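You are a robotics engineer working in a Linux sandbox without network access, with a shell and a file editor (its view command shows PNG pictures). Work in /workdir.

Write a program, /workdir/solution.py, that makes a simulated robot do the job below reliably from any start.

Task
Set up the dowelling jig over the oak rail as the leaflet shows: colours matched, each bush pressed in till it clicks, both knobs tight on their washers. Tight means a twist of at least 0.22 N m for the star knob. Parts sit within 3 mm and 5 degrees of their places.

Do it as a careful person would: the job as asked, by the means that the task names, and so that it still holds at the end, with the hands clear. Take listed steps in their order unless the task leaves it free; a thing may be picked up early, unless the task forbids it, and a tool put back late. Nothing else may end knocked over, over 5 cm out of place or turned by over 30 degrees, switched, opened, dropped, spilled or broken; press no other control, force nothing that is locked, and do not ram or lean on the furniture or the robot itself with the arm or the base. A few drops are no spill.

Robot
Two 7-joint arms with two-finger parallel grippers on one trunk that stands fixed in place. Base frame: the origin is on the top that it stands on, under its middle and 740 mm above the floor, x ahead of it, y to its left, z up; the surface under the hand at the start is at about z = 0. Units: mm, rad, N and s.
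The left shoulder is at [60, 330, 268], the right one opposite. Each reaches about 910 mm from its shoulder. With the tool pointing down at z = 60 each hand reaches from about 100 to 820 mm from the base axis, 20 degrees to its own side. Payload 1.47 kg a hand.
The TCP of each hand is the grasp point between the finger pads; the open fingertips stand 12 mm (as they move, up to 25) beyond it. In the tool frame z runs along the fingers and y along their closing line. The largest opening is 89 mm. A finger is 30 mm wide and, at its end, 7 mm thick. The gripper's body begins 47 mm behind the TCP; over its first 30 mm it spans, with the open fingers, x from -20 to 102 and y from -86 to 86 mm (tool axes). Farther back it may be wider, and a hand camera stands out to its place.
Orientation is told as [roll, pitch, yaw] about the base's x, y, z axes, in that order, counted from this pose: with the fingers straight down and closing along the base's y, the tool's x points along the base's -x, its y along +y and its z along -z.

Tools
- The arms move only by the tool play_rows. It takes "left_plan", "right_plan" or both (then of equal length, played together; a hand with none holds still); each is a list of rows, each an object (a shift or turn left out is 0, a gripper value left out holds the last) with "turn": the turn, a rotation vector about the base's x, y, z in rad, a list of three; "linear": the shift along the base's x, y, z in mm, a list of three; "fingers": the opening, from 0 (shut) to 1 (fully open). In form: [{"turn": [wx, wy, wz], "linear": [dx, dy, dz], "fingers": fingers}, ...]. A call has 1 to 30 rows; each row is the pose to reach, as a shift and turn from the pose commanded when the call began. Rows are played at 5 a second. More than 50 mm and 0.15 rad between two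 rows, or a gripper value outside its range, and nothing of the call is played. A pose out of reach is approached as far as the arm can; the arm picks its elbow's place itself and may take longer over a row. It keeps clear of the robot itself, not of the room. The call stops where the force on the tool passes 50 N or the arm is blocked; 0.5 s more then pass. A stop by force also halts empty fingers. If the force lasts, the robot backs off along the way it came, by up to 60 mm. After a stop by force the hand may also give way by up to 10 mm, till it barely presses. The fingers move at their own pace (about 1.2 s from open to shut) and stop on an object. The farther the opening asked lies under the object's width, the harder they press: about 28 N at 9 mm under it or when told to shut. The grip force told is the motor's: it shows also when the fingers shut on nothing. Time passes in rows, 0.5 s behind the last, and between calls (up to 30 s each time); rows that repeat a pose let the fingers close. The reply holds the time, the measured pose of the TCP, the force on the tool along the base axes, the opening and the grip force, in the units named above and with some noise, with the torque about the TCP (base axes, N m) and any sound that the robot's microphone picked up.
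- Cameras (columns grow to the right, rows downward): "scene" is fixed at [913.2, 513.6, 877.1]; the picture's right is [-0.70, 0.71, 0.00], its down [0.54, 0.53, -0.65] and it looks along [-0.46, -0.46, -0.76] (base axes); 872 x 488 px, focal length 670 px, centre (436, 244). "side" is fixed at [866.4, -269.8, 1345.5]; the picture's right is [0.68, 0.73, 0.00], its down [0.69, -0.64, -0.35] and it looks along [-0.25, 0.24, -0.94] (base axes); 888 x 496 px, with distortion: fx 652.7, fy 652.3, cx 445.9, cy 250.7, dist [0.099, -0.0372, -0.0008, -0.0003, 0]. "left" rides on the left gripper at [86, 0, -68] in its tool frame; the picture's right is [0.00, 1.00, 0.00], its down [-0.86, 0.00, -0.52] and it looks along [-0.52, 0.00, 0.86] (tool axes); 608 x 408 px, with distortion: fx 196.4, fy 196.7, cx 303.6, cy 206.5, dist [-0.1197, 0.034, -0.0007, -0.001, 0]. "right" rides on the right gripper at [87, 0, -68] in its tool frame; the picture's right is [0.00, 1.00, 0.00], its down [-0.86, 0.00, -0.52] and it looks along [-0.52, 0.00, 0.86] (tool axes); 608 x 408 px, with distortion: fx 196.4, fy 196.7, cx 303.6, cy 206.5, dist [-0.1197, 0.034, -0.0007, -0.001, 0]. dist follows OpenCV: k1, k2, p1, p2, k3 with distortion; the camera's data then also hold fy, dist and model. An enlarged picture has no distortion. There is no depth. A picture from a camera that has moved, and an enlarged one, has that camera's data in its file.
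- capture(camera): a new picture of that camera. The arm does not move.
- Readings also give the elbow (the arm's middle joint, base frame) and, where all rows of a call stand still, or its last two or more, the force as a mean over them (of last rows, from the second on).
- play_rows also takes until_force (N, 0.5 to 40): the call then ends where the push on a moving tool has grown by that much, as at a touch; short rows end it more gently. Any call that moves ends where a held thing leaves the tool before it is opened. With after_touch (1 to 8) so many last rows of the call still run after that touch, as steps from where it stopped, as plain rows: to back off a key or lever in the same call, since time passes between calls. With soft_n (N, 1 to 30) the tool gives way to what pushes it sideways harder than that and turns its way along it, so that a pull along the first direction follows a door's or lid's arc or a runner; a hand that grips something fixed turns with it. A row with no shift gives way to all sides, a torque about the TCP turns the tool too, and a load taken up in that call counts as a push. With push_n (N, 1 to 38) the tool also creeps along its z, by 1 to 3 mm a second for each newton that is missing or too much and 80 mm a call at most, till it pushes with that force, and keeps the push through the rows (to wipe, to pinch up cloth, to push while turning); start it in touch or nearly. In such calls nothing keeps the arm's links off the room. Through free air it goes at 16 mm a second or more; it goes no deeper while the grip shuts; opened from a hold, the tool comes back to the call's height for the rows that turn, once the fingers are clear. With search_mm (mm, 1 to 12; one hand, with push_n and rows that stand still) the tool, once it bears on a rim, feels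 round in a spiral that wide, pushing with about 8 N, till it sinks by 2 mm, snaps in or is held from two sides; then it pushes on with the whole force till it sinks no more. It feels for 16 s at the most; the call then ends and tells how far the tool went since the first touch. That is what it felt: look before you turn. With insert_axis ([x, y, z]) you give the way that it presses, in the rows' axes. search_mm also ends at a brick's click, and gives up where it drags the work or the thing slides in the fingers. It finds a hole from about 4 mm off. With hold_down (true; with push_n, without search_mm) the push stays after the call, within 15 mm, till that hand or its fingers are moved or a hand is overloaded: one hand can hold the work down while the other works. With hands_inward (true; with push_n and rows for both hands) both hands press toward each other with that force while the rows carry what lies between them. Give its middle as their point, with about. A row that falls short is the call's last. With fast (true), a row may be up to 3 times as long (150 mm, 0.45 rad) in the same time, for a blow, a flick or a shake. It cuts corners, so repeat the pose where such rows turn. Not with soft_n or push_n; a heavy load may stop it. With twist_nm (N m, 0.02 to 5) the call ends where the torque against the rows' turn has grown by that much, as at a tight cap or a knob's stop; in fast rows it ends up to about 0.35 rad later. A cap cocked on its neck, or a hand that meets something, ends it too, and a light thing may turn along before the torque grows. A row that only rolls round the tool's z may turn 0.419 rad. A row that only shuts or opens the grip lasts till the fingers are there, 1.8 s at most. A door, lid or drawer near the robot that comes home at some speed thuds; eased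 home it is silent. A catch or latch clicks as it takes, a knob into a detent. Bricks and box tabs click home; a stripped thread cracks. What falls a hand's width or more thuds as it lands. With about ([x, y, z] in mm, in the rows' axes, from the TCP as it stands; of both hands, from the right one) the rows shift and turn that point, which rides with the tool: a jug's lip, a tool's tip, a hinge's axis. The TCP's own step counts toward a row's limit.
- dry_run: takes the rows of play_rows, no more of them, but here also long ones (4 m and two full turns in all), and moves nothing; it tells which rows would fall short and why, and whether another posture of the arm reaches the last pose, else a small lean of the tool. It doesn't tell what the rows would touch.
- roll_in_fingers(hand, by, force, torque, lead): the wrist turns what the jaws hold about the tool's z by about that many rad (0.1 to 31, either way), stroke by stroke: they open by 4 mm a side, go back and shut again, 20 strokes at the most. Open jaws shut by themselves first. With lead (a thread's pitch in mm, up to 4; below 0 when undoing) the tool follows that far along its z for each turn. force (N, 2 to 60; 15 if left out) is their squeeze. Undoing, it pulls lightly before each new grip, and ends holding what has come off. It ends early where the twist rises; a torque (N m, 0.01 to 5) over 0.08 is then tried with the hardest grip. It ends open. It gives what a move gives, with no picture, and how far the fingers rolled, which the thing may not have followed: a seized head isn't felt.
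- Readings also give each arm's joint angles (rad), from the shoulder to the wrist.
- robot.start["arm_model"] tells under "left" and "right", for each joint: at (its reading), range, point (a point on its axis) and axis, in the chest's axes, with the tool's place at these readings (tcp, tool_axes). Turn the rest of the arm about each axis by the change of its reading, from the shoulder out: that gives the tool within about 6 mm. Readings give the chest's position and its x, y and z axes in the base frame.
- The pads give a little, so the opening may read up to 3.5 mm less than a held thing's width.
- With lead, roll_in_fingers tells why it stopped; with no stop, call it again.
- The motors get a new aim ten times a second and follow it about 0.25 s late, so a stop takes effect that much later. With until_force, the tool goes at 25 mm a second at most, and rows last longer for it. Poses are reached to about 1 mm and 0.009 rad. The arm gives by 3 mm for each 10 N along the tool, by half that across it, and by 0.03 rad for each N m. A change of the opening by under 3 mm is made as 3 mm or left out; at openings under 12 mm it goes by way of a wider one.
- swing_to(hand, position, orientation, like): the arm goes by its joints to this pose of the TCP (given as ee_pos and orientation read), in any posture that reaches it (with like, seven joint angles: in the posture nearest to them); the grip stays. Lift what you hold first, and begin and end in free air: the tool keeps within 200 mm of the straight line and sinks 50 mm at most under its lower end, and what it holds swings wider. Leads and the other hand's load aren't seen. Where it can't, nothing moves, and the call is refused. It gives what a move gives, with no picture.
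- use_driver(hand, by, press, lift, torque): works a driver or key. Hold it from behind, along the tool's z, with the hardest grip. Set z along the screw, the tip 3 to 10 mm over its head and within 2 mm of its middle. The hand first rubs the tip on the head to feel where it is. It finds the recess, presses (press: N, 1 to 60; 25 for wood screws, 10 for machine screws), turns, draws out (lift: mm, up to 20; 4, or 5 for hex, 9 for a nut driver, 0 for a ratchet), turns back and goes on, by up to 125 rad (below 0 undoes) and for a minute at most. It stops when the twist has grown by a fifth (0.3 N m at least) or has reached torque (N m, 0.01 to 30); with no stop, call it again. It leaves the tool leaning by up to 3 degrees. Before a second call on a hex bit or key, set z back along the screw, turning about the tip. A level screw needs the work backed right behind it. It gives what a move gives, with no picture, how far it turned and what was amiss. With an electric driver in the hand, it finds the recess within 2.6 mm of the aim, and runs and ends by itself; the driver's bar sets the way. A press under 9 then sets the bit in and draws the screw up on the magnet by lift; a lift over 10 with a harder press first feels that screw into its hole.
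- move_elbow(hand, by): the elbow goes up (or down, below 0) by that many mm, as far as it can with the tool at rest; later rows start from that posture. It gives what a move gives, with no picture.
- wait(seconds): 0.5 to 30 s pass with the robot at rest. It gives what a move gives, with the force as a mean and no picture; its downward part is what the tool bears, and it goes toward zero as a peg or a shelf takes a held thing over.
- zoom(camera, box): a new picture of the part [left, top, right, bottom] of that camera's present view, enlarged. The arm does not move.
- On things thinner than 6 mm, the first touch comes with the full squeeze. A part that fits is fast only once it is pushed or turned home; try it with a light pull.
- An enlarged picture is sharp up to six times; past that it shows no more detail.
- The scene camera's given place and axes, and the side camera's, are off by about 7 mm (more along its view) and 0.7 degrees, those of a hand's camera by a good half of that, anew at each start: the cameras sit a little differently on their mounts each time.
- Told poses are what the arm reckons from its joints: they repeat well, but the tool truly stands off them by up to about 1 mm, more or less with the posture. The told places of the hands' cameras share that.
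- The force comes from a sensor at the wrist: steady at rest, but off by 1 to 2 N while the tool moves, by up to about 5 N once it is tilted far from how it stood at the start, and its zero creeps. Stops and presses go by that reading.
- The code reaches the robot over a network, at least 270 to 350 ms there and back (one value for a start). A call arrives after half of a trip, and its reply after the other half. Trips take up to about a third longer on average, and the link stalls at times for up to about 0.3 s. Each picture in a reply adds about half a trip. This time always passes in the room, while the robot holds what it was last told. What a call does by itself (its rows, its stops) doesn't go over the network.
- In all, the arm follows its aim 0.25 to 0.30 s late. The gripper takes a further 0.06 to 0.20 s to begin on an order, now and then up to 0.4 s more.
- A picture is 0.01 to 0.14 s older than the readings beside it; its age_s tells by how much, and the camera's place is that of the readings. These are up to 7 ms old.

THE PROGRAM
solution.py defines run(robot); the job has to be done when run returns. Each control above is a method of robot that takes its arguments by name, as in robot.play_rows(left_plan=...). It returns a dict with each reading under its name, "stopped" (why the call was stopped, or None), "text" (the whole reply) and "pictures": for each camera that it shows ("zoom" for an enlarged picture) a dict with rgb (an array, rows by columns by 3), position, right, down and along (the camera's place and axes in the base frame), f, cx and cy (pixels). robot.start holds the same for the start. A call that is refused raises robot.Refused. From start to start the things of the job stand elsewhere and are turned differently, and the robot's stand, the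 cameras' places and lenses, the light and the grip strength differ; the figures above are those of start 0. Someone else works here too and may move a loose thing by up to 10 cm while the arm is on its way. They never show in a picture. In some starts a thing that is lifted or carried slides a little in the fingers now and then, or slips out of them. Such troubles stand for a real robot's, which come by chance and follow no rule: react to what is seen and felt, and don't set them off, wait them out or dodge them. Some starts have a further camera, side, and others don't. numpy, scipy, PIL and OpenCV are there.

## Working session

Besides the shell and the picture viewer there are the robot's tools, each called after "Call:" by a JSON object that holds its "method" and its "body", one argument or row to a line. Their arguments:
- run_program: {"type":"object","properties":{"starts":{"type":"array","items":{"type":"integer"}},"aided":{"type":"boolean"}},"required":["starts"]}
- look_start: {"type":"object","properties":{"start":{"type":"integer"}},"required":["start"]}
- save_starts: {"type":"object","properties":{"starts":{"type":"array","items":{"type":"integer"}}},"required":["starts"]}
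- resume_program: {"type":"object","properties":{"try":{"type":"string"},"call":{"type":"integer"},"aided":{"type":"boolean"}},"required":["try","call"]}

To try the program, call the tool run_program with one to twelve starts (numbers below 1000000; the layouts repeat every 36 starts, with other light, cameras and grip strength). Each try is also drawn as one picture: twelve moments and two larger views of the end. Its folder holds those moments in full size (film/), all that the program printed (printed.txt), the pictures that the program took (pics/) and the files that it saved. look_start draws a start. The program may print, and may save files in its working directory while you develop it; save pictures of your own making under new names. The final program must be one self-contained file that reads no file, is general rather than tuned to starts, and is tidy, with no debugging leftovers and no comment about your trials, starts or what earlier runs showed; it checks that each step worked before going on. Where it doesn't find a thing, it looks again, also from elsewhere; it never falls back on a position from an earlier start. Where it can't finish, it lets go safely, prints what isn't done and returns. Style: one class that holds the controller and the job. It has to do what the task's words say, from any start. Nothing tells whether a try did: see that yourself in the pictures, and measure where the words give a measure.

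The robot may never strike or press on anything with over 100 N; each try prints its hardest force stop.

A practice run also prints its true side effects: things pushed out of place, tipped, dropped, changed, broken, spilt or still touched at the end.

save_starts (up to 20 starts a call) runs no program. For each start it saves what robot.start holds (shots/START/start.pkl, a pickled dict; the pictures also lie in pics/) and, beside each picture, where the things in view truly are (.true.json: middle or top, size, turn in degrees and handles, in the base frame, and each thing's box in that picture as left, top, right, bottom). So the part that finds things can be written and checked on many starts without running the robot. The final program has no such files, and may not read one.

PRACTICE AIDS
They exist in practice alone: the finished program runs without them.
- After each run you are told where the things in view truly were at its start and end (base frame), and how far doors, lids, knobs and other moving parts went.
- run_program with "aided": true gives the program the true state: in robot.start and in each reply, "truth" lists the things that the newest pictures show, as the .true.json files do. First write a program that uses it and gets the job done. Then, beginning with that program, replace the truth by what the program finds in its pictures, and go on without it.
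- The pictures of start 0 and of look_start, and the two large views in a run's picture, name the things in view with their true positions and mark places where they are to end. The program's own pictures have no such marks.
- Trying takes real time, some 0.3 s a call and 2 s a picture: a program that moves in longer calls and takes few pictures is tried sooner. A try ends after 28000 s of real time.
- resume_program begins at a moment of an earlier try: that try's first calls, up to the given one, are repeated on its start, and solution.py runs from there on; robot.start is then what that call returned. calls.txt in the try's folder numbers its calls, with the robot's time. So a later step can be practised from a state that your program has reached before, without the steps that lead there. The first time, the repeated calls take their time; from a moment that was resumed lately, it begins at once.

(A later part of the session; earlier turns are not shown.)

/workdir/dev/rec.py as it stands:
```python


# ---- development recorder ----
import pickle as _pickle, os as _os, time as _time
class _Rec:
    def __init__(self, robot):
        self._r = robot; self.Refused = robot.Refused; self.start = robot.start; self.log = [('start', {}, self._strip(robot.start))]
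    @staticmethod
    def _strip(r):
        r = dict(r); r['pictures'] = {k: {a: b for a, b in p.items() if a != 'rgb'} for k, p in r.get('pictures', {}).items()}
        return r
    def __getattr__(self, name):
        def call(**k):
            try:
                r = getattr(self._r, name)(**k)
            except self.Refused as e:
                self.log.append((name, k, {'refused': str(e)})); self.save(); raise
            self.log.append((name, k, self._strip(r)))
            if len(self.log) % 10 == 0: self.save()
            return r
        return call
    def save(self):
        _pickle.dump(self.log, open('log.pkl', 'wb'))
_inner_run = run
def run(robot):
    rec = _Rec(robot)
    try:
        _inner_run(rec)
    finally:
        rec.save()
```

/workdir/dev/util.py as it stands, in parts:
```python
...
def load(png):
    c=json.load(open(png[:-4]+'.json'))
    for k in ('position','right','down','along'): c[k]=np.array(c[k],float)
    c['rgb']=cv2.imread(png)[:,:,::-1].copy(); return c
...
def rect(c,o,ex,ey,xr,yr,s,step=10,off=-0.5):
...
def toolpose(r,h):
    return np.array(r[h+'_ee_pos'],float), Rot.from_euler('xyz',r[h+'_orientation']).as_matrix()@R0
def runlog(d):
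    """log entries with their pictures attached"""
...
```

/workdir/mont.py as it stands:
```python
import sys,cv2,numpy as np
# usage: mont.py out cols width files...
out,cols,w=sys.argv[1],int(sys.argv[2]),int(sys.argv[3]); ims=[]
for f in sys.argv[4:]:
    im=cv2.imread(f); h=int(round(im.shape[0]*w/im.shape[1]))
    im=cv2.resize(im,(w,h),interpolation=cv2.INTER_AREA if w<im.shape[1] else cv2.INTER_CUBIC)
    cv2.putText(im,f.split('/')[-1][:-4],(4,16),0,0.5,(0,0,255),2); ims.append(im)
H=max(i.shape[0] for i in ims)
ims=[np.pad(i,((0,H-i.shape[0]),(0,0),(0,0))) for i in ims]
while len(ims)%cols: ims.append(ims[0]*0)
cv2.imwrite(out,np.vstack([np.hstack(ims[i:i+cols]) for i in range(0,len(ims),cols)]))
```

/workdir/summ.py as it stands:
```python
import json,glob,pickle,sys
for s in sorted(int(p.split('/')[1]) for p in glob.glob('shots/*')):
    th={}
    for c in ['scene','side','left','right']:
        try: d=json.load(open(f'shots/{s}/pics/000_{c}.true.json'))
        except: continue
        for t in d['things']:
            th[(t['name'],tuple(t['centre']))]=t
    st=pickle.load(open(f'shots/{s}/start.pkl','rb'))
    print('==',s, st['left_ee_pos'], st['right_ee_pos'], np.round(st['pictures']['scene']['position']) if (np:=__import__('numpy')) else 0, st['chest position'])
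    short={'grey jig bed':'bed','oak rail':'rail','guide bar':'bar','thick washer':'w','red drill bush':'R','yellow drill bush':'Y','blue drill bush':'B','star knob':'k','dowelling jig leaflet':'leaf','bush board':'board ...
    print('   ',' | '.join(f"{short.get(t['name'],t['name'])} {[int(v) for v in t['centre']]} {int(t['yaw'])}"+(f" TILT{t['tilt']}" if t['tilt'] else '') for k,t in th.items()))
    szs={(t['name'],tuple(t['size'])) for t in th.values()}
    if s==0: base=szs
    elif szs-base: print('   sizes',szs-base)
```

View /workdir/m.png

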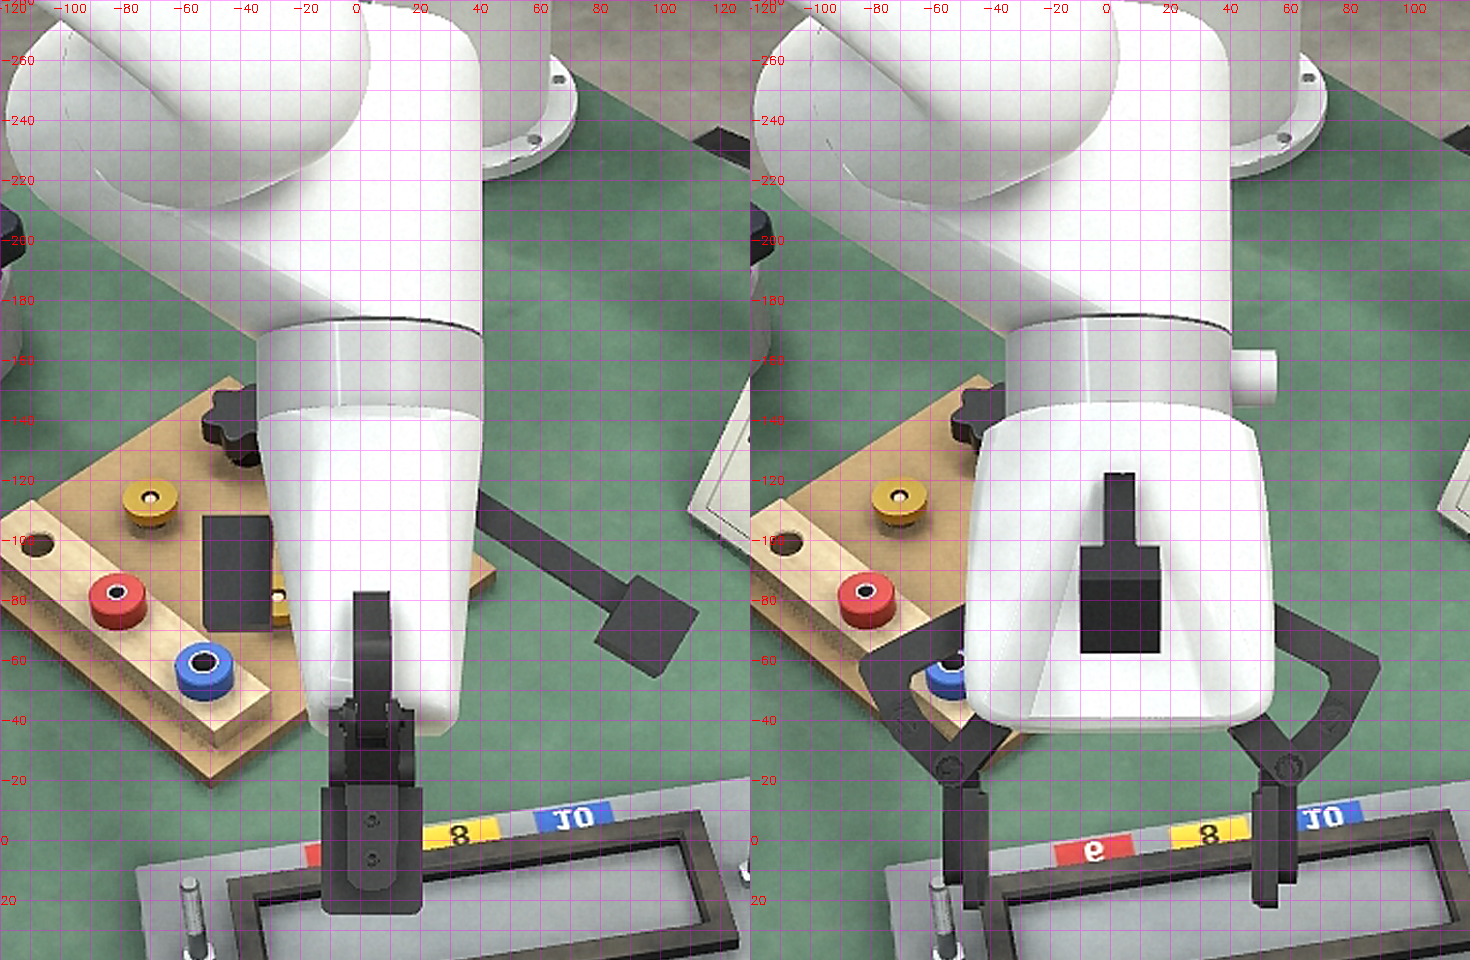

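View /workdir/m2.png

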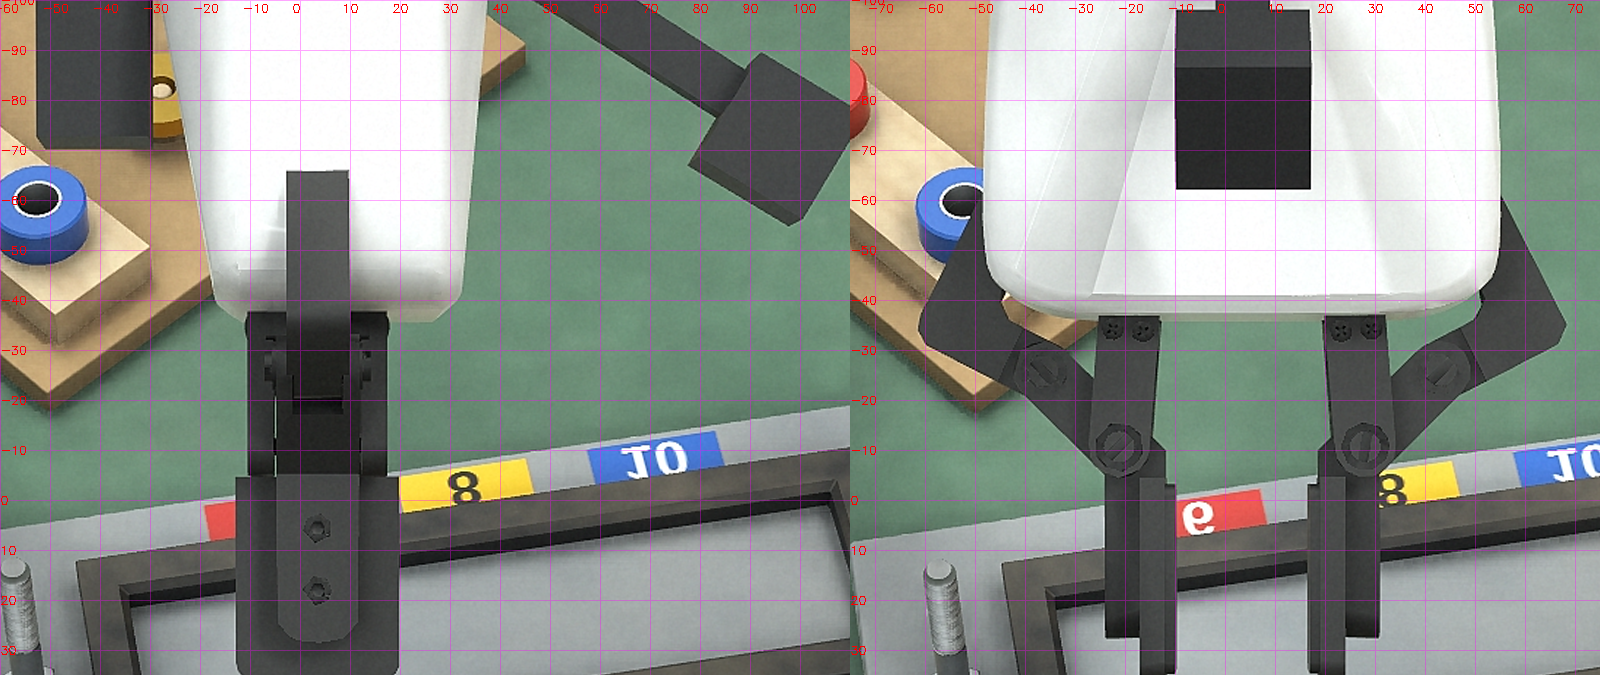

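```bash
cd /workdir; python3 - <<'EOF'
import sys; sys.path.insert(0,'dev')
from util import *
st,L=runlog('runs/005_start0')
D={f.split('/')[-1][:3]:(r,f) for n,k,r,f in L if f}
a=np.radians(-56); ex=np.array([np.cos(a),np.sin(a),0]); ey=np.array([-np.sin(a),np.cos(a),0]); c=np.array([464,61,0.])
ims=[rect(load(D[k][1]),c+[0,0,10],ex,-ey,(-150,10),(-65,65),5) for k in ('003','017' )]
ims2=[rect(load(D[k][1]),c+[0,0,10],ex,-ey,(-150,10),(-65,65),5) for k in ('009','015')]
cv2.imwrite('m.png',np.vstack([np.hstack(ims),np.hstack(ims2)]))
# colours
import os
for s in sorted(int(p.split('/')[1]) for p in glob.glob('shots/*')):
    row=[]
    for cam in ('scene','side','left','right'):
        f=f'shots/{s}/pics/000_{cam}.png'
        im=cv2.imread(f)[:,:,::-1].astype(float)+1
        u=np.log(im[...,0]/im[...,1]); v=np.log(np.sqrt(im[...,0]*im[...,1])/im[...,2])
        m=(im[...,1]>im[...,0]*1.12)&(im[...,1]>im[...,2]*1.05)&(im[...,1]>40)
        w=(im.min(-1)>np.percentile(im.min(-1),90))&(im.max(-1)<250)
        row.append('%s g%3d u%5.2f v%5.2f (w %5.2f %5.2f)'%(cam[:2],np.median(im[...,1][m]),np.median(u[m]),np.median(v[m]),np.median(u[w]),np.median(v[w])))
    print('%2d'%s,' | '.join(row))
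EOF
```

```text
 0 sc g149 u-0.26 v 0.04 (w -0.01  0.06) | si g121 u-0.20 v 0.10 (w  0.04  0.06) | le g140 u-0.23 v 0.07 (w  0.01  0.08) | ri g140 u-0.21 v 0.10 (w  0.03  0.11)
 1 sc g137 u-0.25 v 0.03 (w  0.01  0.05) | si g133 u-0.23 v 0.03 (w  0.02  0.03) | le g115 u-0.24 v 0.03 (w  0.02  0.05) | ri g149 u-0.26 v 0.00 (w -0.01  0.03)
 2 sc g127 u-0.28 v 0.01 (w -0.01  0.03) | si g 96 u-0.24 v 0.05 (w  0.01  0.02) | le g132 u-0.25 v 0.04 (w  0.02  0.07) | ri g131 u-0.25 v 0.01 (w  0.00  0.04)
 3 sc g129 u-0.24 v 0.02 (w  0.01  0.04) | si g124 u-0.26 v 0.01 (w  0.00  0.03) | le g140 u-0.27 v-0.01 (w -0.01  0.01) | ri g128 u-0.24 v 0.03 (w  0.01  0.05)
 4 sc g103 u-0.29 v-0.06 (w -0.03 -0.07) | si g125 u-0.28 v-0.05 (w -0.03 -0.05) | le g119 u-0.25 v-0.01 (w  0.01  0.03) | ri g121 u-0.28 v-0.06 (w -0.02 -0.02)
 6 sc g126 u-0.25 v-0.00 (w  0.00  0.02) | si g117 u-0.27 v-0.00 (w -0.02 -0.02) | le g120 u-0.26 v-0.01 (w  0.00  0.02) | ri g144 u-0.24 v 0.01 (w  0.01  0.04)
 7 sc g137 u-0.26 v-0.02 (w  0.00  0.01) | si g146 u-0.29 v-0.04 (w -0.05 -0.02) | le g130 u-0.23 v 0.01 (w  0.02  0.04) | ri g164 u-0.23 v-0.01 (w  0.00  0.02)
 8 sc g119 u-0.23 v 0.03 (w  0.01  0.00) | si g117 u-0.21 v 0.04 (w  0.03  0.04) | le g137 u-0.21 v 0.04 (w  0.04  0.05) | ri g139 u-0.27 v-0.03 (w -0.02 -0.01)
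 9 sc g146 u-0.23 v 0.04 (w  0.02  0.03) | si g146 u-0.28 v-0.02 (w -0.03 -0.01) | le g147 u-0.29 v-0.05 (w -0.03 -0.02) | ri g141 u-0.27 v 0.06 (w -0.02  0.09)
10 sc g112 u-0.27 v 0.04 (w -0.02 -0.00) | si g 96 u-0.23 v 0.07 (w  0.01  0.02) | le g122 u-0.23 v 0.07 (w  0.02  0.08) | ri g138 u-0.25 v 0.06 (w  0.01  0.08)
11 sc g121 u-0.26 v 0.02 (w  0.01  0.02) | si g105 u-0.24 v 0.03 (w  0.02  0.01) | le g123 u-0.31 v-0.07 (w -0.04 -0.03) | ri g121 u-0.31 v-0.05 (w -0.04 -0.02)
12 sc g121 u-0.28 v-0.00 (w -0.03 -0.02) | si g117 u-0.26 v-0.03 (w -0.01 -0.04) | le g110 u-0.24 v 0.00 (w  0.02  0.04) | ri g139 u-0.24 v-0.00 (w  0.02  0.02)
13 sc g151 u-0.27 v-0.02 (w -0.02 -0.02) | si g154 u-0.21 v 0.05 (w  0.03  0.04) | le g140 u-0.24 v 0.01 (w  0.00  0.03) | ri g132 u-0.22 v 0.03 (w  0.02  0.05)
14 sc g113 u-0.26 v-0.01 (w  0.00 -0.01) | si g126 u-0.29 v-0.03 (w -0.03 -0.00) | le g132 u-0.28 v-0.02 (w -0.02  0.01) | ri g136 u-0.30 v-0.02 (w -0.04  0.01)
15 sc g103 u-0.23 v 0.05 (w  0.00 -0.01) | si g121 u-0.19 v 0.10 (w  0.04  0.07) | le g131 u-0.25 v 0.05 (w  0.00  0.07) | ri g120 u-0.21 v 0.09 (w  0.04  0.10)
16 sc g 95 u-0.21 v 0.06 (w  0.03  0.02) | si g123 u-0.25 v 0.02 (w -0.01 -0.01) | le g109 u-0.18 v 0.12 (w  0.07  0.14) | ri g112 u-0.24 v 0.07 (w  0.01  0.09)
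17 sc g126 u-0.30 v-0.03 (w -0.04 -0.03) | si g144 u-0.25 v 0.01 (w  0.00  0.01) | le g116 u-0.28 v-0.04 (w -0.02 -0.01) | ri g129 u-0.25 v 0.00 (w  0.01  0.03)
18 sc g112 u-0.22 v 0.12 (w  0.02  0.08) | si g103 u-0.35 v-0.02 (w -0.10 -0.05) | le g117 u-0.25 v 0.08 (w  0.00  0.09) | ri g107 u-0.21 v 0.14 (w  0.04  0.15)
19 sc g101 u-0.27 v 0.00 (w -0.03 -0.03) | si g112 u-0.23 v 0.04 (w  0.00  0.01) | le g101 u-0.24 v 0.04 (w  0.03  0.07) | ri g112 u-0.26 v 0.01 (w  0.00  0.04)
20 sc g109 u-0.26 v-0.01 (w -0.01 -0.03) | si g106 u-0.30 v-0.05 (w -0.05 -0.03) | le g112 u-0.22 v 0.03 (w  0.04  0.06) | ri g113 u-0.22 v 0.03 (w  0.04  0.05)
21 sc g115 u-0.30 v-0.03 (w -0.04 -0.05) | si g127 u-0.29 v-0.02 (w -0.04 -0.02) | le g120 u-0.26 v 0.02 (w  0.00  0.05) | ri g124 u-0.30 v-0.03 (w -0.03  0.00)
22 sc g115 u-0.23 v 0.06 (w  0.01  0.03) | si g101 u-0.23 v 0.07 (w  0.01  0.02) | le g118 u-0.25 v 0.05 (w  0.01  0.07) | ri g 86 u-0.25 v 0.08 (w  0.02  0.10)
23 sc g105 u-0.22 v 0.10 (w  0.01  0.05) | si g114 u-0.20 v 0.13 (w  0.04  0.09) | le g108 u-0.21 v 0.10 (w  0.04  0.11) | ri g120 u-0.22 v 0.10 (w  0.02  0.10)
24 sc g126 u-0.26 v 0.00 (w -0.01 -0.01) | si g 90 u-0.24 v-0.01 (w -0.00 -0.03) | le g130 u-0.30 v-0.02 (w -0.04  0.01) | ri g134 u-0.25 v 0.03 (w  0.00  0.05)
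25 sc g104 u-0.24 v 0.07 (w -0.01  0.01) | si g147 u-0.19 v 0.12 (w  0.04  0.10) | le g144 u-0.23 v 0.08 (w  0.01  0.07) | ri g136 u-0.24 v 0.07 (w -0.00  0.06)
```

View /workdir/m.png

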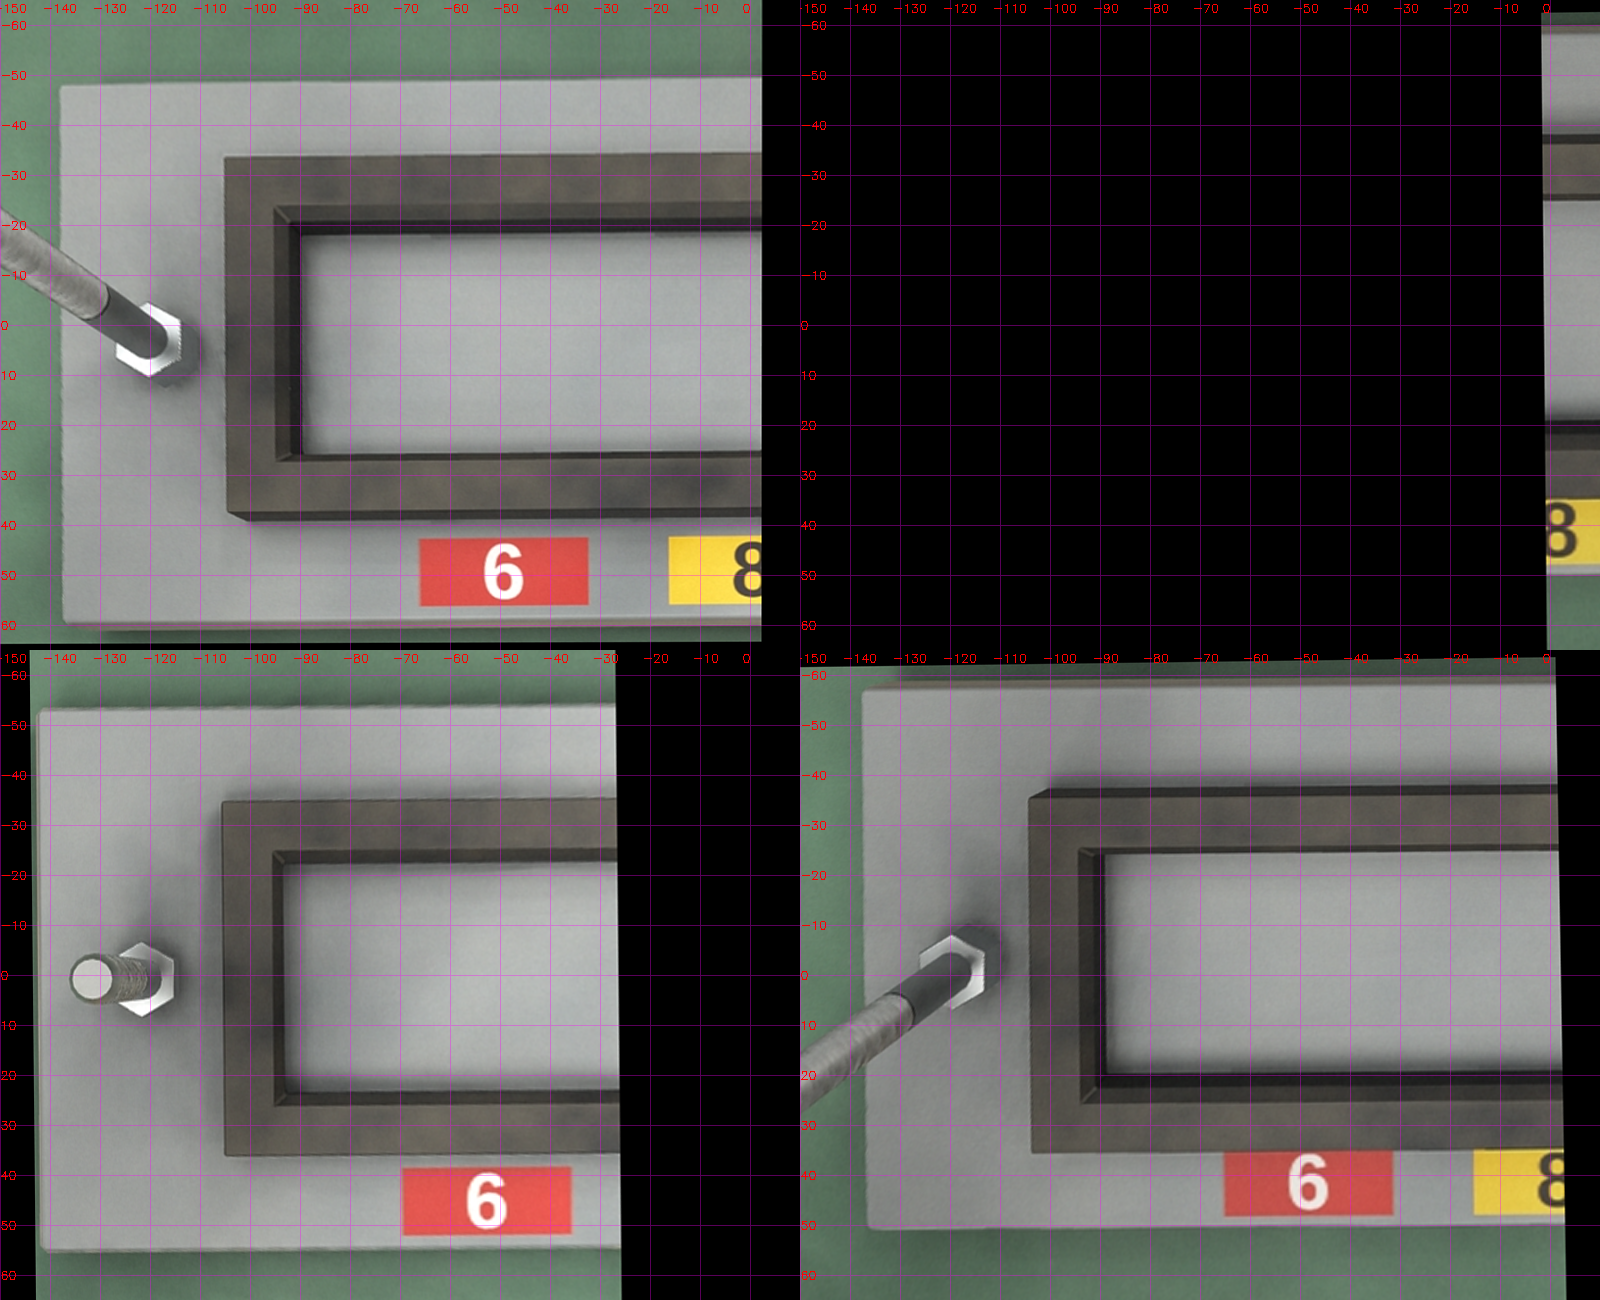

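```bash
cd /workdir
cat > dev/p1_geom.py <<'EOF'
"""Set up the dowelling jig: rail, guide bar, three bushes, two washers, two knobs.

Every thing is a small model of boxes and cylinders. The same models serve to
find the things in the pictures, to measure them in the fingers and to keep
the arms clear of them. Units are mm, rad and N; poses are 4 x 4 matrices.
"""
import itertools

import cv2
import numpy as np
from scipy.spatial.transform import Rotation

X, Y, Z = np.eye(3)
DOWN = np.diag([-1.0, 1.0, -1.0])
HANDS = ("left", "right")


# ---------------------------------------------------------------- geometry

def turn(vector):
    return Rotation.from_rotvec(vector).as_matrix()


def turn_vector(R):
    return Rotation.from_matrix(R).as_rotvec()


def unit(v):
    return v / np.maximum(np.linalg.norm(v, axis=-1, keepdims=True), 1e-9)


def pose(p=(0, 0, 0), R=np.eye(3)):
    T = np.eye(4)
    T[:3, :3], T[:3, 3] = R, p
    return T


def inverse(T):
    return pose(-T[:3, :3].T @ T[:3, 3], T[:3, :3].T)


def apply(T, points):
    return np.asarray(points) @ T[:3, :3].T + T[:3, 3]


def shifted(T, shift):
    return pose(T[:3, 3] + shift, T[:3, :3])


def angle(a, b):
    return float(np.arccos(np.clip(unit(a) @ unit(b), -1, 1)))


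def align(a, b):
    """The least turn that takes direction a to direction b."""
    axis = np.cross(a, b)
    if np.linalg.norm(axis) < 1e-6:
        axis = np.cross(a, X if abs(a[0]) < 0.9 else Y)
    return turn(unit(axis) * angle(a, b))


def heading(v):
    return float(np.arctan2(v[1], v[0]))


def wrapped(a, period=2 * np.pi):
    return (a + period / 2) % period - period / 2


def ramp(x, low, high):
    return np.clip((x - low) / (high - low), 0, 1)


def box(paint, x, y, z, frame=np.eye(4), **extra):
    """A solid that spans the given (from, to) ranges of a frame."""
    ends = np.array([x, y, z], float)
    half = np.abs(ends[:, 1] - ends[:, 0]) / 2
    corners = np.array(list(itertools.product((-1, 1), repeat=3))) * half
    T = frame @ pose(ends.mean(1))
    return dict(paint=paint, T=T, half=half, round=False, corners=apply(T, corners), **extra)


def cylinder(paint, radius, z, at=(0, 0), **extra):
    half = np.array([radius, radius, abs(z[1] - z[0]) / 2])
    a = np.arange(48) * np.pi / 24
    corners = np.vstack([np.c_[np.cos(a), np.sin(a), np.full(48, s)] for s in (-1, 1)]) * half
    T = pose([*at, np.mean(z)])
    return dict(paint=paint, T=T, half=half, round=True, corners=apply(T, corners), **extra)


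def placed(solids, T):
    return [dict(s, T=T @ s["T"], corners=apply(T, s["corners"])) for s in solids]


def distance(solid, points):
    """Signed distance of points from a solid."""
    p = np.abs((points - solid["T"][:3, 3]) @ solid["T"][:3, :3])
    if solid["round"]:
        p = np.stack([np.hypot(p[..., 0], p[..., 1]), p[..., 2]], -1) - solid["half"][1:]
    else:
        p = p - solid["half"]
    return np.linalg.norm(np.maximum(p, 0), axis=-1) + np.minimum(p.max(-1), 0)


def trace(solid, origin, rays, grow=0.0):
    """How far along each ray it enters the solid; infinite where it misses."""
    R, half = solid["T"][:3, :3], np.maximum(solid["half"] + grow, 1e-3)
    o, d = (origin - solid["T"][:3, 3]) @ R, rays @ R
    d = np.where(np.abs(d) < 1e-9, 1e-9, d)
    near, far = (-np.sign(d) * half - o) / d, (np.sign(d) * half - o) / d
    near, far = near.max(-1), far.min(-1)
    if solid["round"]:
        a, b = (d[..., :2] ** 2).sum(-1), d[..., :2] @ o[:2]
        root = b * b - a * (o[:2] @ o[:2] - half[0] ** 2)
        width = np.sqrt(np.maximum(root, 0))
        near = np.maximum(near, (-b - width) / a)
        far = np.where(root > 0, np.minimum(far, (-b + width) / a), -np.inf)
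    return np.where((near <= far) & (far > 0), near, np.inf)


# ---------------------------------------------------------------- pictures

def project(view, points):
    """Array coordinates (column, row) of points; far outside for those behind the lens."""
    p = (np.asarray(points) - view["T"][:3, 3]) @ view["T"][:3, :3]
    depth = np.maximum(p[..., 2], 1e-3)
    x, y = np.clip(p[..., 0] / depth, -4, 4), np.clip(p[..., 1] / depth, -4, 4)
    if view["dist"] is not None:
        k1, k2, p1, p2, _ = view["dist"]
        r = np.minimum(x * x + y * y, view["rim"])
        s = 1 + k1 * r + k2 * r * r
        x, y = (x * s + 2 * p1 * x * y + p2 * (r + 2 * x * x),
                y * s + p1 * (r + 2 * y * y) + 2 * p2 * x * y)
    uv = np.stack([x, y], -1) * view["f"] + view["centre"]
    return np.where(p[..., 2:] > 5, uv, -1e4)


def in_picture(view, uv, margin=1):
    rows, columns = view["rgb"].shape[:2]
    return ((uv >= margin) & (uv <= np.array([columns, rows]) - 1 - margin)).all(-1)


def sample(image, uv):
    """Interpolated values of an image on a two-dimensional grid of coordinates."""
    return cv2.remap(image, uv.astype(np.float32), None, cv2.INTER_LINEAR, borderMode=cv2.BORDER_REPLICATE)


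def likeness(paint, rgb):
    """How much colours look like a paint, from 0 to 1. The bench top has brightness 1."""
    r, g, b = np.moveaxis(np.log(rgb + 0.04), -1, 0)
    warm, yellow, light = r - g, (r + g) / 2 - b, rgb.max(-1)
    if paint == "green":
        return ramp(warm, -0.09, -0.17) * ramp(np.abs(yellow), 0.32, 0.2)
    if paint == "red":
        return ramp(warm, 0.42, 0.6) * ramp(yellow - warm, 0.25, 0.0)
    if paint == "blue":
        return ramp(yellow, -0.25, -0.45) * ramp(light, 0.2, 0.35)
    if paint == "yellow":
        return ramp(yellow - warm, 0.45, 0.65) * ramp(light, 0.3, 0.5)
    if paint == "brass":
        glare = ramp(light, 1.65, 1.85) * ramp(warm, 0.15, 0.1) * ramp(yellow, 0.12, 0.25)
        return np.maximum(ramp(yellow - warm, 0.38, 0.55) * ramp(light, 0.3, 0.5), glare)
    if paint == "wood":
        return (ramp(warm, 0.04, 0.11) * ramp(warm, 0.55, 0.42) * ramp(yellow, 0.14, 0.26)
                * ramp(yellow - warm, 0.65, 0.48) * ramp(light, 0.35, 0.55))
    plain = ramp(np.abs(warm), 0.17, 0.09) * ramp(np.abs(yellow), 0.26, 0.15)
    if paint == "grey":
        return plain * ramp(light, 0.45, 0.7)
    if paint == "steel":
        return plain * ramp(light, 0.2, 0.4)
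    if paint == "paper":
        return plain * ramp(light, 1.15, 1.4)
    tinted = ramp(warm, -0.12, -0.2) * ramp(light, 0.3, 0.45)
    return ramp(light, 0.8, 0.6) * (1 - tinted) * ramp(np.abs(yellow) * light, 0.2, 0.1)


def outline(view, corners, spacing):
    """Points on the outline of a convex body, with the outward normals in the picture."""
    p = (corners - view["T"][:3, 3]) @ view["T"][:3, :3]
    if p[:, 2].min() < 5:
        return np.zeros((0, 3)), np.zeros((0, 2))
    flat = (p[:, :2] / p[:, 2:] * view["f"]).astype(np.float32)
    hull = cv2.convexHull(flat, returnPoints=False)[:, 0]
    ring = np.r_[hull, hull[0]]
    run = np.r_[0, np.cumsum(np.linalg.norm(np.diff(flat[ring], axis=0), axis=1))]
    count = int(np.clip(run[-1] / spacing, 12, 240))
    at = (np.arange(count) + 0.5) * run[-1] / count
    side = np.searchsorted(run, at) - 1
    a, b = corners[ring[side]], corners[ring[side + 1]]
    points = a + (b - a) * ((at - run[side]) / (run[side + 1] - run[side]))[:, None]
    along = unit(project(view, points + 0.1 * unit(b - a)) - project(view, points))
    return points, np.c_[along[:, 1], -along[:, 0]]


def edges(view, solids, others=()):
    """The visible outline points of the painted solids: places, picture normals, solid numbers."""
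    found = [(*outline(view, s["corners"], 7), i) for i, s in enumerate(solids) if s["paint"]]
    points, normals = np.vstack([f[0] for f in found]), np.vstack([f[1] for f in found])
    owner = np.concatenate([np.full(len(f[0]), f[2]) for f in found])
    keep = in_picture(view, project(view, points), 3)
    points, normals, owner = points[keep], normals[keep], owner[keep]
    eye = view["T"][:3, 3]
    rays, depth = unit(points - eye), np.linalg.norm(points - eye, axis=1)
    paints = np.array([str(s["paint"]) for s in solids])[owner]
    keep = np.ones(len(points), bool)
    for i, s in enumerate(solids):
        if s["half"].min() > 0.2:
            hit = trace(s, eye, rays, -0.2)
            keep &= (owner == i) | ((hit > depth) & ~(np.isfinite(hit) & (paints == s["paint"])))
    for s in others:
        hit = trace(s, eye, rays, 0.7)
        keep &= (hit > depth) & ~(np.isfinite(hit) & (paints == s["paint"]))
    return points[keep], normals[keep], owner[keep]


def match(view, solids, others, reach):
    """Pair a model's outlines with the picture's edges within about `reach` mm.

    Returns the points, for each the way in which a shift moves it across its
    edge, how far (mm) it has to go, and how well (0 to 1) an edge supports it.
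    """
    points, normals, owner = edges(view, solids, others)
    if len(points) == 0:
        return points, points, np.zeros(0), np.zeros(0)
    uv = project(view, points)
    slope = np.stack([((project(view, points + 0.1 * e) - uv) * normals).sum(1) * 10 for e in np.eye(3)], 1)
    scale = np.linalg.norm(slope, axis=1)
    sigma = np.maximum(reach * scale, 1.2)[:, None]
    offsets = np.linspace(-2.5, 2.5, 31) * sigma
    step = np.maximum(sigma / 6, 1.0)[..., None] * normals[:, None]
    line = uv[:, None] + offsets[..., None] * normals[:, None]
    inner, outer = sample(view["rgb"], line - step), sample(view["rgb"], line + step)
    contrast = np.linalg.norm(inner - outer, axis=-1) / (0.3 + (inner + outer).mean(-1) / 2)
    inner, outer = sample(view["rgb"], line - 2.5 * step), sample(view["rgb"], line + 2.5 * step)
    agree = np.ones_like(contrast)
    for i in np.unique(owner):
        paint, rows = solids[i]["paint"], owner == i
        if paint != "edge":
            inside = likeness(paint, inner[rows])
            agree[rows] = inside * (1 - 0.8 * likeness(paint, outer[rows]))
    strength = ramp(contrast, 0.06, 3.0) ** 0.5 * (0.03 + agree)
    weight = (strength * contrast ** 0.5) ** 2 * np.exp(-0.5 * (offsets / sigma) ** 2) + 1e-12
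    weight /= weight.sum(1, keepdims=True)
    shift = (weight * offsets).sum(1)
    support = ramp((weight * strength).sum(1), 0.03, 0.2) * np.exp(-0.125 * (shift / sigma[:, 0]) ** 4)
    return points, slope / scale[:, None], shift / scale, support
EOF
cat > dev/meas1.py <<'EOF'
import sys; sys.path.insert(0,'dev')
from util import *
from p1_geom import *
from scipy.optimize import least_squares
def mkview(c,gain=None):
    rgb=c['rgb'].astype(np.float32)
    v=dict(T=pose(c['position'],Rotation.from_matrix(np.c_[c['right'],c['down'],c['along']]).as_matrix()),f=np.array([c['f'],c.get('fy',c['f'])]),centre=np.array([c['cx'],c['cy']])-.5,dist=c.get('dist'),rim=4.5,raw=c['rgb'])
    m=(rgb[...,1]>rgb[...,0]*1.12)&(rgb[...,1]>rgb[...,2]*1.05)&(rgb[...,1]>40)
    if gain is None: gain=np.array([.77,1,.885])/np.median(rgb[m],0)
    v['gain']=gain; v['rgb']=(rgb*gain).astype(np.float32); return v
def draw(v,solids,others=(),reach=.4):
    im=np.clip(v['rgb'][:,:,::-1]*130,0,255).astype(np.uint8).copy()
    P,g,r,w=match(v,solids,others,reach)
    for u,k in zip(project(v,P),w): cv2.circle(im,(int(round(u[0]*16)),int(round(u[1]*16))),14,(0,int(255*k),int(255*(1-k))),-1,cv2.LINE_AA,4)
    return im
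def bundle(scenes,x0,reaches,show=True,prior=None):
    """scenes(x)-> list of (view, solids, others); generic numeric Gauss-Newton on named parameters"""
    keys=list(x0); x=np.array([x0[k] for k in keys],float); xs=x.copy()
    for reach in reaches:
        S=scenes(dict(zip(keys,x))); M=[]
        for v,sol,oth in S:
            P,g,r,w=match(v,sol,oth,reach); own=edges(v,sol,oth)[2]
            loc=np.zeros_like(P)
            for i in np.unique(own): loc[own==i]=apply(inverse(sol[i]['T']),P[own==i])/np.maximum(sol[i]['half'],1e-6)
            M.append((apply(inverse(v['T']),P),g@v['T'][:3,:3],r,w,own,loc))
        def res(x):
            out=[]
            for (v,sol,oth),(Pc,gc,r,w,own,loc) in zip(scenes(dict(zip(keys,x))),M):
                Q=np.zeros_like(Pc)
                for i in np.unique(own): Q[own==i]=apply(inverse(v['T'])@sol[i]['T'],loc[own==i]*sol[i]['half'])
                out.append((((Q-Pc)*gc).sum(1)-r)*np.sqrt(w/(1+(r/reach)**2)))
            return np.concatenate(out)
        r0=res(x); J=np.stack([(res(x+1e-3*e)-r0)/1e-3 for e in np.eye(len(x))],1)
        H=J.T@J+np.eye(len(x))*.02; x=x-np.linalg.solve(H,J.T@r0+.02*(x-xs)*0)
    if show:
        sd=np.sqrt(np.diag(np.linalg.inv(H)))*np.sqrt((r0**2).mean())
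        print('rms %.3f'%np.sqrt((r0**2).mean()),' '.join('%s=%.2f(%.2f)'%(k,a,s) for k,a,s in zip(keys,x,sd)))
    return dict(zip(keys,x))
def P6(x,n): return pose([x.get(n+k,0) for k in 'xyz'],turn(np.radians([0,0,x.get(n+'c',0)]))@turn(np.radians([x.get(n+'a',0),x.get(n+'b',0),0])))
if __name__=='__main__':
    st,L=runlog('runs/005_start0')
    D={f.split('/')[-1][:3]:(r,f) for n,k,r,f in L if f}
    g=mkview(load('runs/005_start0/pics/000_left.png'))['gain']
    V={k:mkview(load(D[k][1]),g) for k in D}
    keys=['003','004','005','009','010','011','015','016','017','021','022','023']
    def bed(x):
        s=[box('grey',(-x['L'],x['L']),(-x['W'],x['W']),(0,x['h'])),box('dark',(-x['fl'],x['fl']),(-x['fw'],x['fw']),(x['h'],x['fh']))]
        for i,p in enumerate(('red','yellow','blue')): s.append(box(p,((i-1)*x['ls']-x['lw'],(i-1)*x['ls']+x['lw']),(x['ly']-x['lh'],x['ly']+x['lh']),(x['lz'],x['lz'])))
        for sg in (-1,1): s+= [cylinder(None,4,(8,64),(sg*x['sx'],0)),cylinder('edge',x['sr'],(x['sz'],x['sz']),(sg*x['sx'],0))]
        return s
    def scenes(x):
        x={**fixed,**x}
        return [(dict(V[k],T=V[k]['T']@P6(x,'c')),placed(bed(x),P6(x,'b')),()) for k in keys]
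    fixed=dict(L=140,W=55,h=8,fl=103.5,fw=35.5,fh=16,ls=50,lw=17,lh=7,ly=-46,lz=8,sx=118,sr=3.5,sz=66)
    x=dict(bx=464,by=61,bc=-56,cx=0,cy=0,cz=0,ca=0,cb=0,cc=0)
    x=bundle(scenes,x,[4,4,3,2,2,1.5,1,1,.6])
    x.update({k:v for k,v in fixed.items() if k not in('L',)})
    x=bundle(scenes,x,[1,.7,.5,.4,.3,.3,.3,.3])
    pickle.dump(x,open('dev/cal005.pkl','wb'))
    cv2.imwrite('m.png',np.vstack([np.hstack([draw(*s) for s in scenes(x)[i:i+3]]) for i in (0,3)]))
EOF
python3 dev/meas1.py
```

```text
rms 0.295 bx=464.46(0.01) by=60.42(0.01) bc=-53.99(0.90) cx=-3.06(1.36) cy=1.19(0.10) cz=-0.46(0.04) ca=-0.50(0.03) cb=0.89(0.47) cc=-1.29(0.77)
rms 0.087 bx=464.33(0.00) by=60.36(0.00) bc=-51.21(0.26) cx=-6.91(0.39) cy=4.38(0.05) cz=-1.53(0.07) ca=-0.27(0.01) cb=2.29(0.14) cc=-3.69(0.22) W=54.78(0.01) h=11.60(0.08) fl=102.21(0.01) fw=34.50(0.01) fh=20.31(0.07) ls=50.20(0.01) lw=17.00(0.01) lh=6.80(0.00) ly=-45.15(0.01) lz=12.60(0.07) sx=118.37(0.03) sr=3.04(0.01) sz=66.89(0.08)
```

View /workdir/m.png

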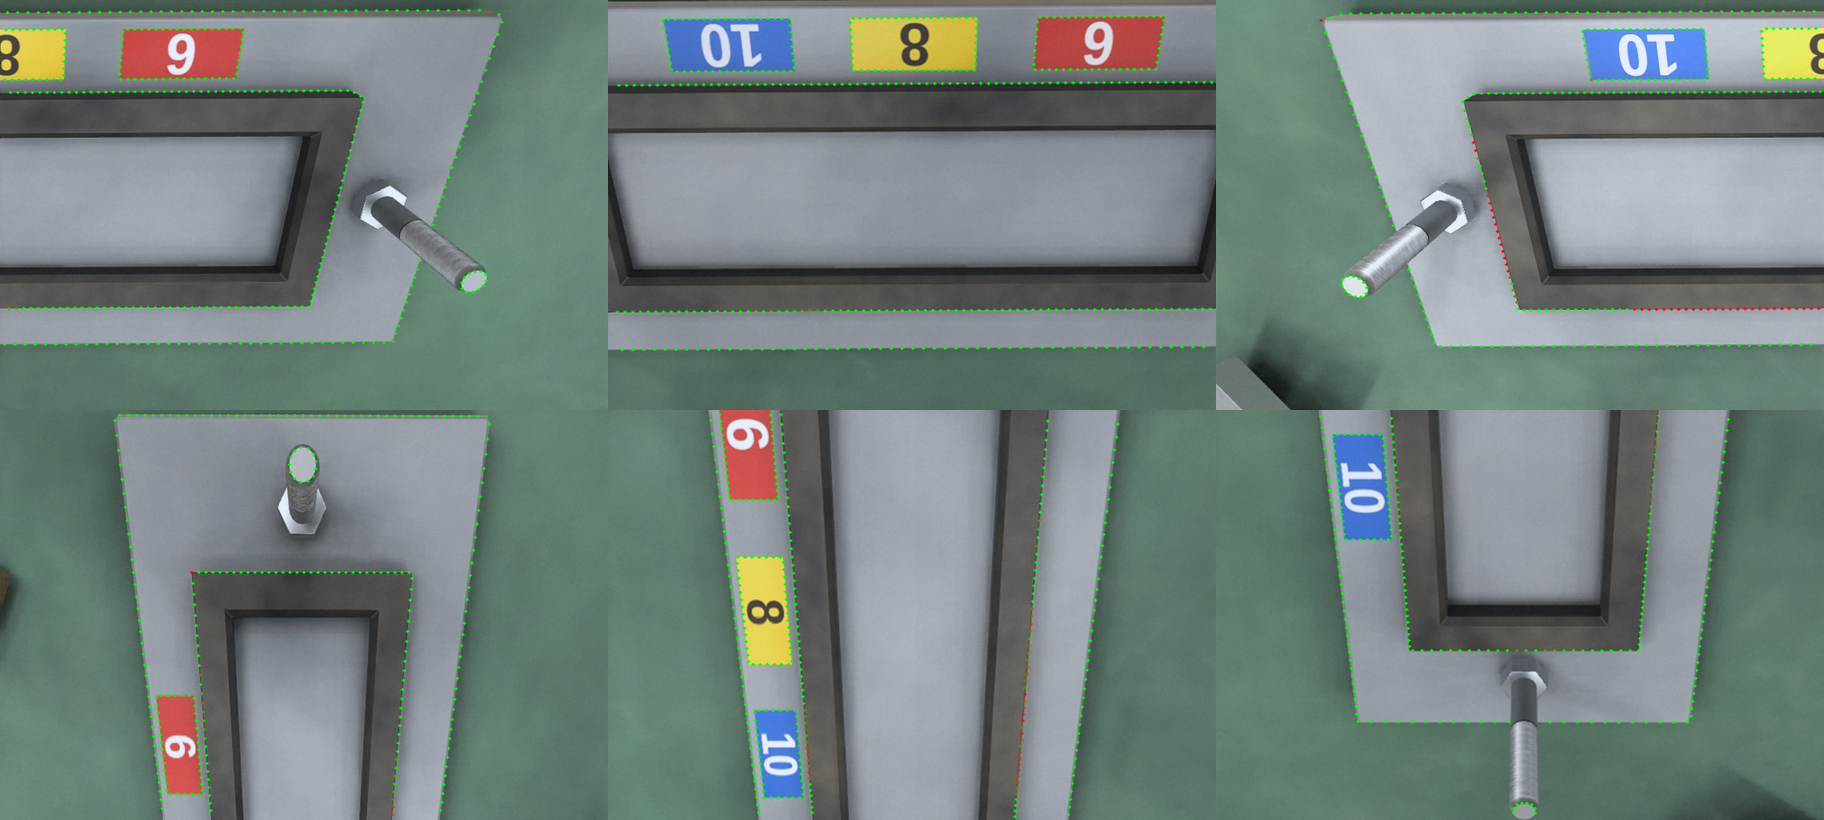

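```bash
cd /workdir; cat > dev/meas2.py <<'EOF'
from meas1 import *
st,L=runlog('runs/005_start0')
D={f.split('/')[-1][:3]:(r,f) for n,k,r,f in L if f}
g=mkview(load('runs/005_start0/pics/000_left.png'))['gain']
V={k:mkview(load(D[k][1]),g) for k in D}
keys=['003','004','005','009','010','011','015','016','017','021','022','023']
fk=['094','102','109','116','123']
def bed(x):
    s=[box('grey',(-x['L'],x['L']),(-x['W'],x['W']),(0,x['h'])),box('dark',(-x['fl'],x['fl']),(-x['fw'],x['fw']),(12,x['fh']))]
    for i,p in enumerate(('red','yellow','blue')): s.append(box(p,((i-1)*50-17,(i-1)*50+17),(-45-6.8,-45+6.8),(x['lz'],x['lz'])))
    for sg in (-1,1): s+= [cylinder(None,4,(8,64),(sg*x['sx'],0)),cylinder('edge',3,(66,66),(sg*x['sx'],0))]
    return s
def fingers(x,o):
    tip=np.sqrt(x['fL']**2-(o/2-x['fy'])**2)-x['fL']+x['tip']; s=[]
    for sg in (-1,1):
        s+=[box('dark',(-x['px'],x['px']),(sg*(o/2+x['g']),sg*(o/2+x['t'])),(tip-39,tip)),box('dark',(-x['bx2'],x['bx2']),(sg*(o/2+6),sg*(o/2+x['bt'])),(tip-45,tip-x['bd']))]
    return s
def knuckles(o):
    tip=np.sqrt(53**2-(o/2-10)**2)-28
    return [box('dark',(-17,17),(sg*(o/2),sg*(o/2+60)),(tip-80,tip-34)) for sg in (-1,1)]
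def scenes(x):
    x={**fixed,**x}
    out=[(dict(V[k],T=V[k]['T']@P6(x,'c')),placed(bed(x),P6(x,'b')),()) for k in keys]
    for k in fk:
        p,R=toolpose(D[k][0],'left'); o=D[k][0]['left_opening']
        out.append((dict(V[k],T=V[k]['T']@P6(x,'c')),placed(fingers(x,o),pose(p,R)),placed(knuckles(o),pose(p,R))))
    return out
fixed=dict(L=139.5,W=54.6,h=11.6,fl=102,fw=34.5,fh=20,lz=12.2,sx=118,fL=53,fy=10,tip=25,px=15.5,g=0,t=7,bx2=8,bt=14,bd=7)
x=dict(bx=464,by=61,bc=-56,cx=0,cy=0,cz=0,ca=0,cb=0,cc=0)
x=bundle(scenes,x,[4,4,3,2,2,1.5,1,1,.6])
x.update({k:v for k,v in fixed.items() if k not in('fL','fy')})
x=bundle(scenes,x,[1,.7,.5,.4,.3,.3,.3,.3])
pickle.dump(x,open('dev/cal005.pkl','wb'))
ims=[draw(*s) for s in scenes(x)[12:16]]
cv2.imwrite('m.png',np.vstack([np.hstack(ims[:2]),np.hstack(ims[2:])]))
EOF
python3 dev/meas2.py
```

```text
rms 0.148 bx=464.30(0.00) by=60.38(0.01) bc=-55.55(0.03) cx=0.10(0.06) cy=3.94(0.02) cz=-0.82(0.01) ca=-0.20(0.01) cb=-0.09(0.02) cc=-0.03(0.03)
rms 0.085 bx=464.31(0.00) by=60.38(0.00) bc=-55.67(0.02) cx=0.34(0.03) cy=4.08(0.02) cz=-0.13(0.03) ca=-0.05(0.00) cb=-0.17(0.01) cc=0.07(0.01) L=139.99(0.02) W=54.82(0.01) h=9.97(0.03) fl=102.11(0.01) fw=34.60(0.01) fh=18.79(0.03) lz=11.53(0.03) sx=117.86(0.02) tip=24.41(0.03) px=14.77(0.02) g=0.01(0.01) t=7.25(0.01) bx2=6.17(0.09) bt=14.43(0.04) bd=5.71(0.13)
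```

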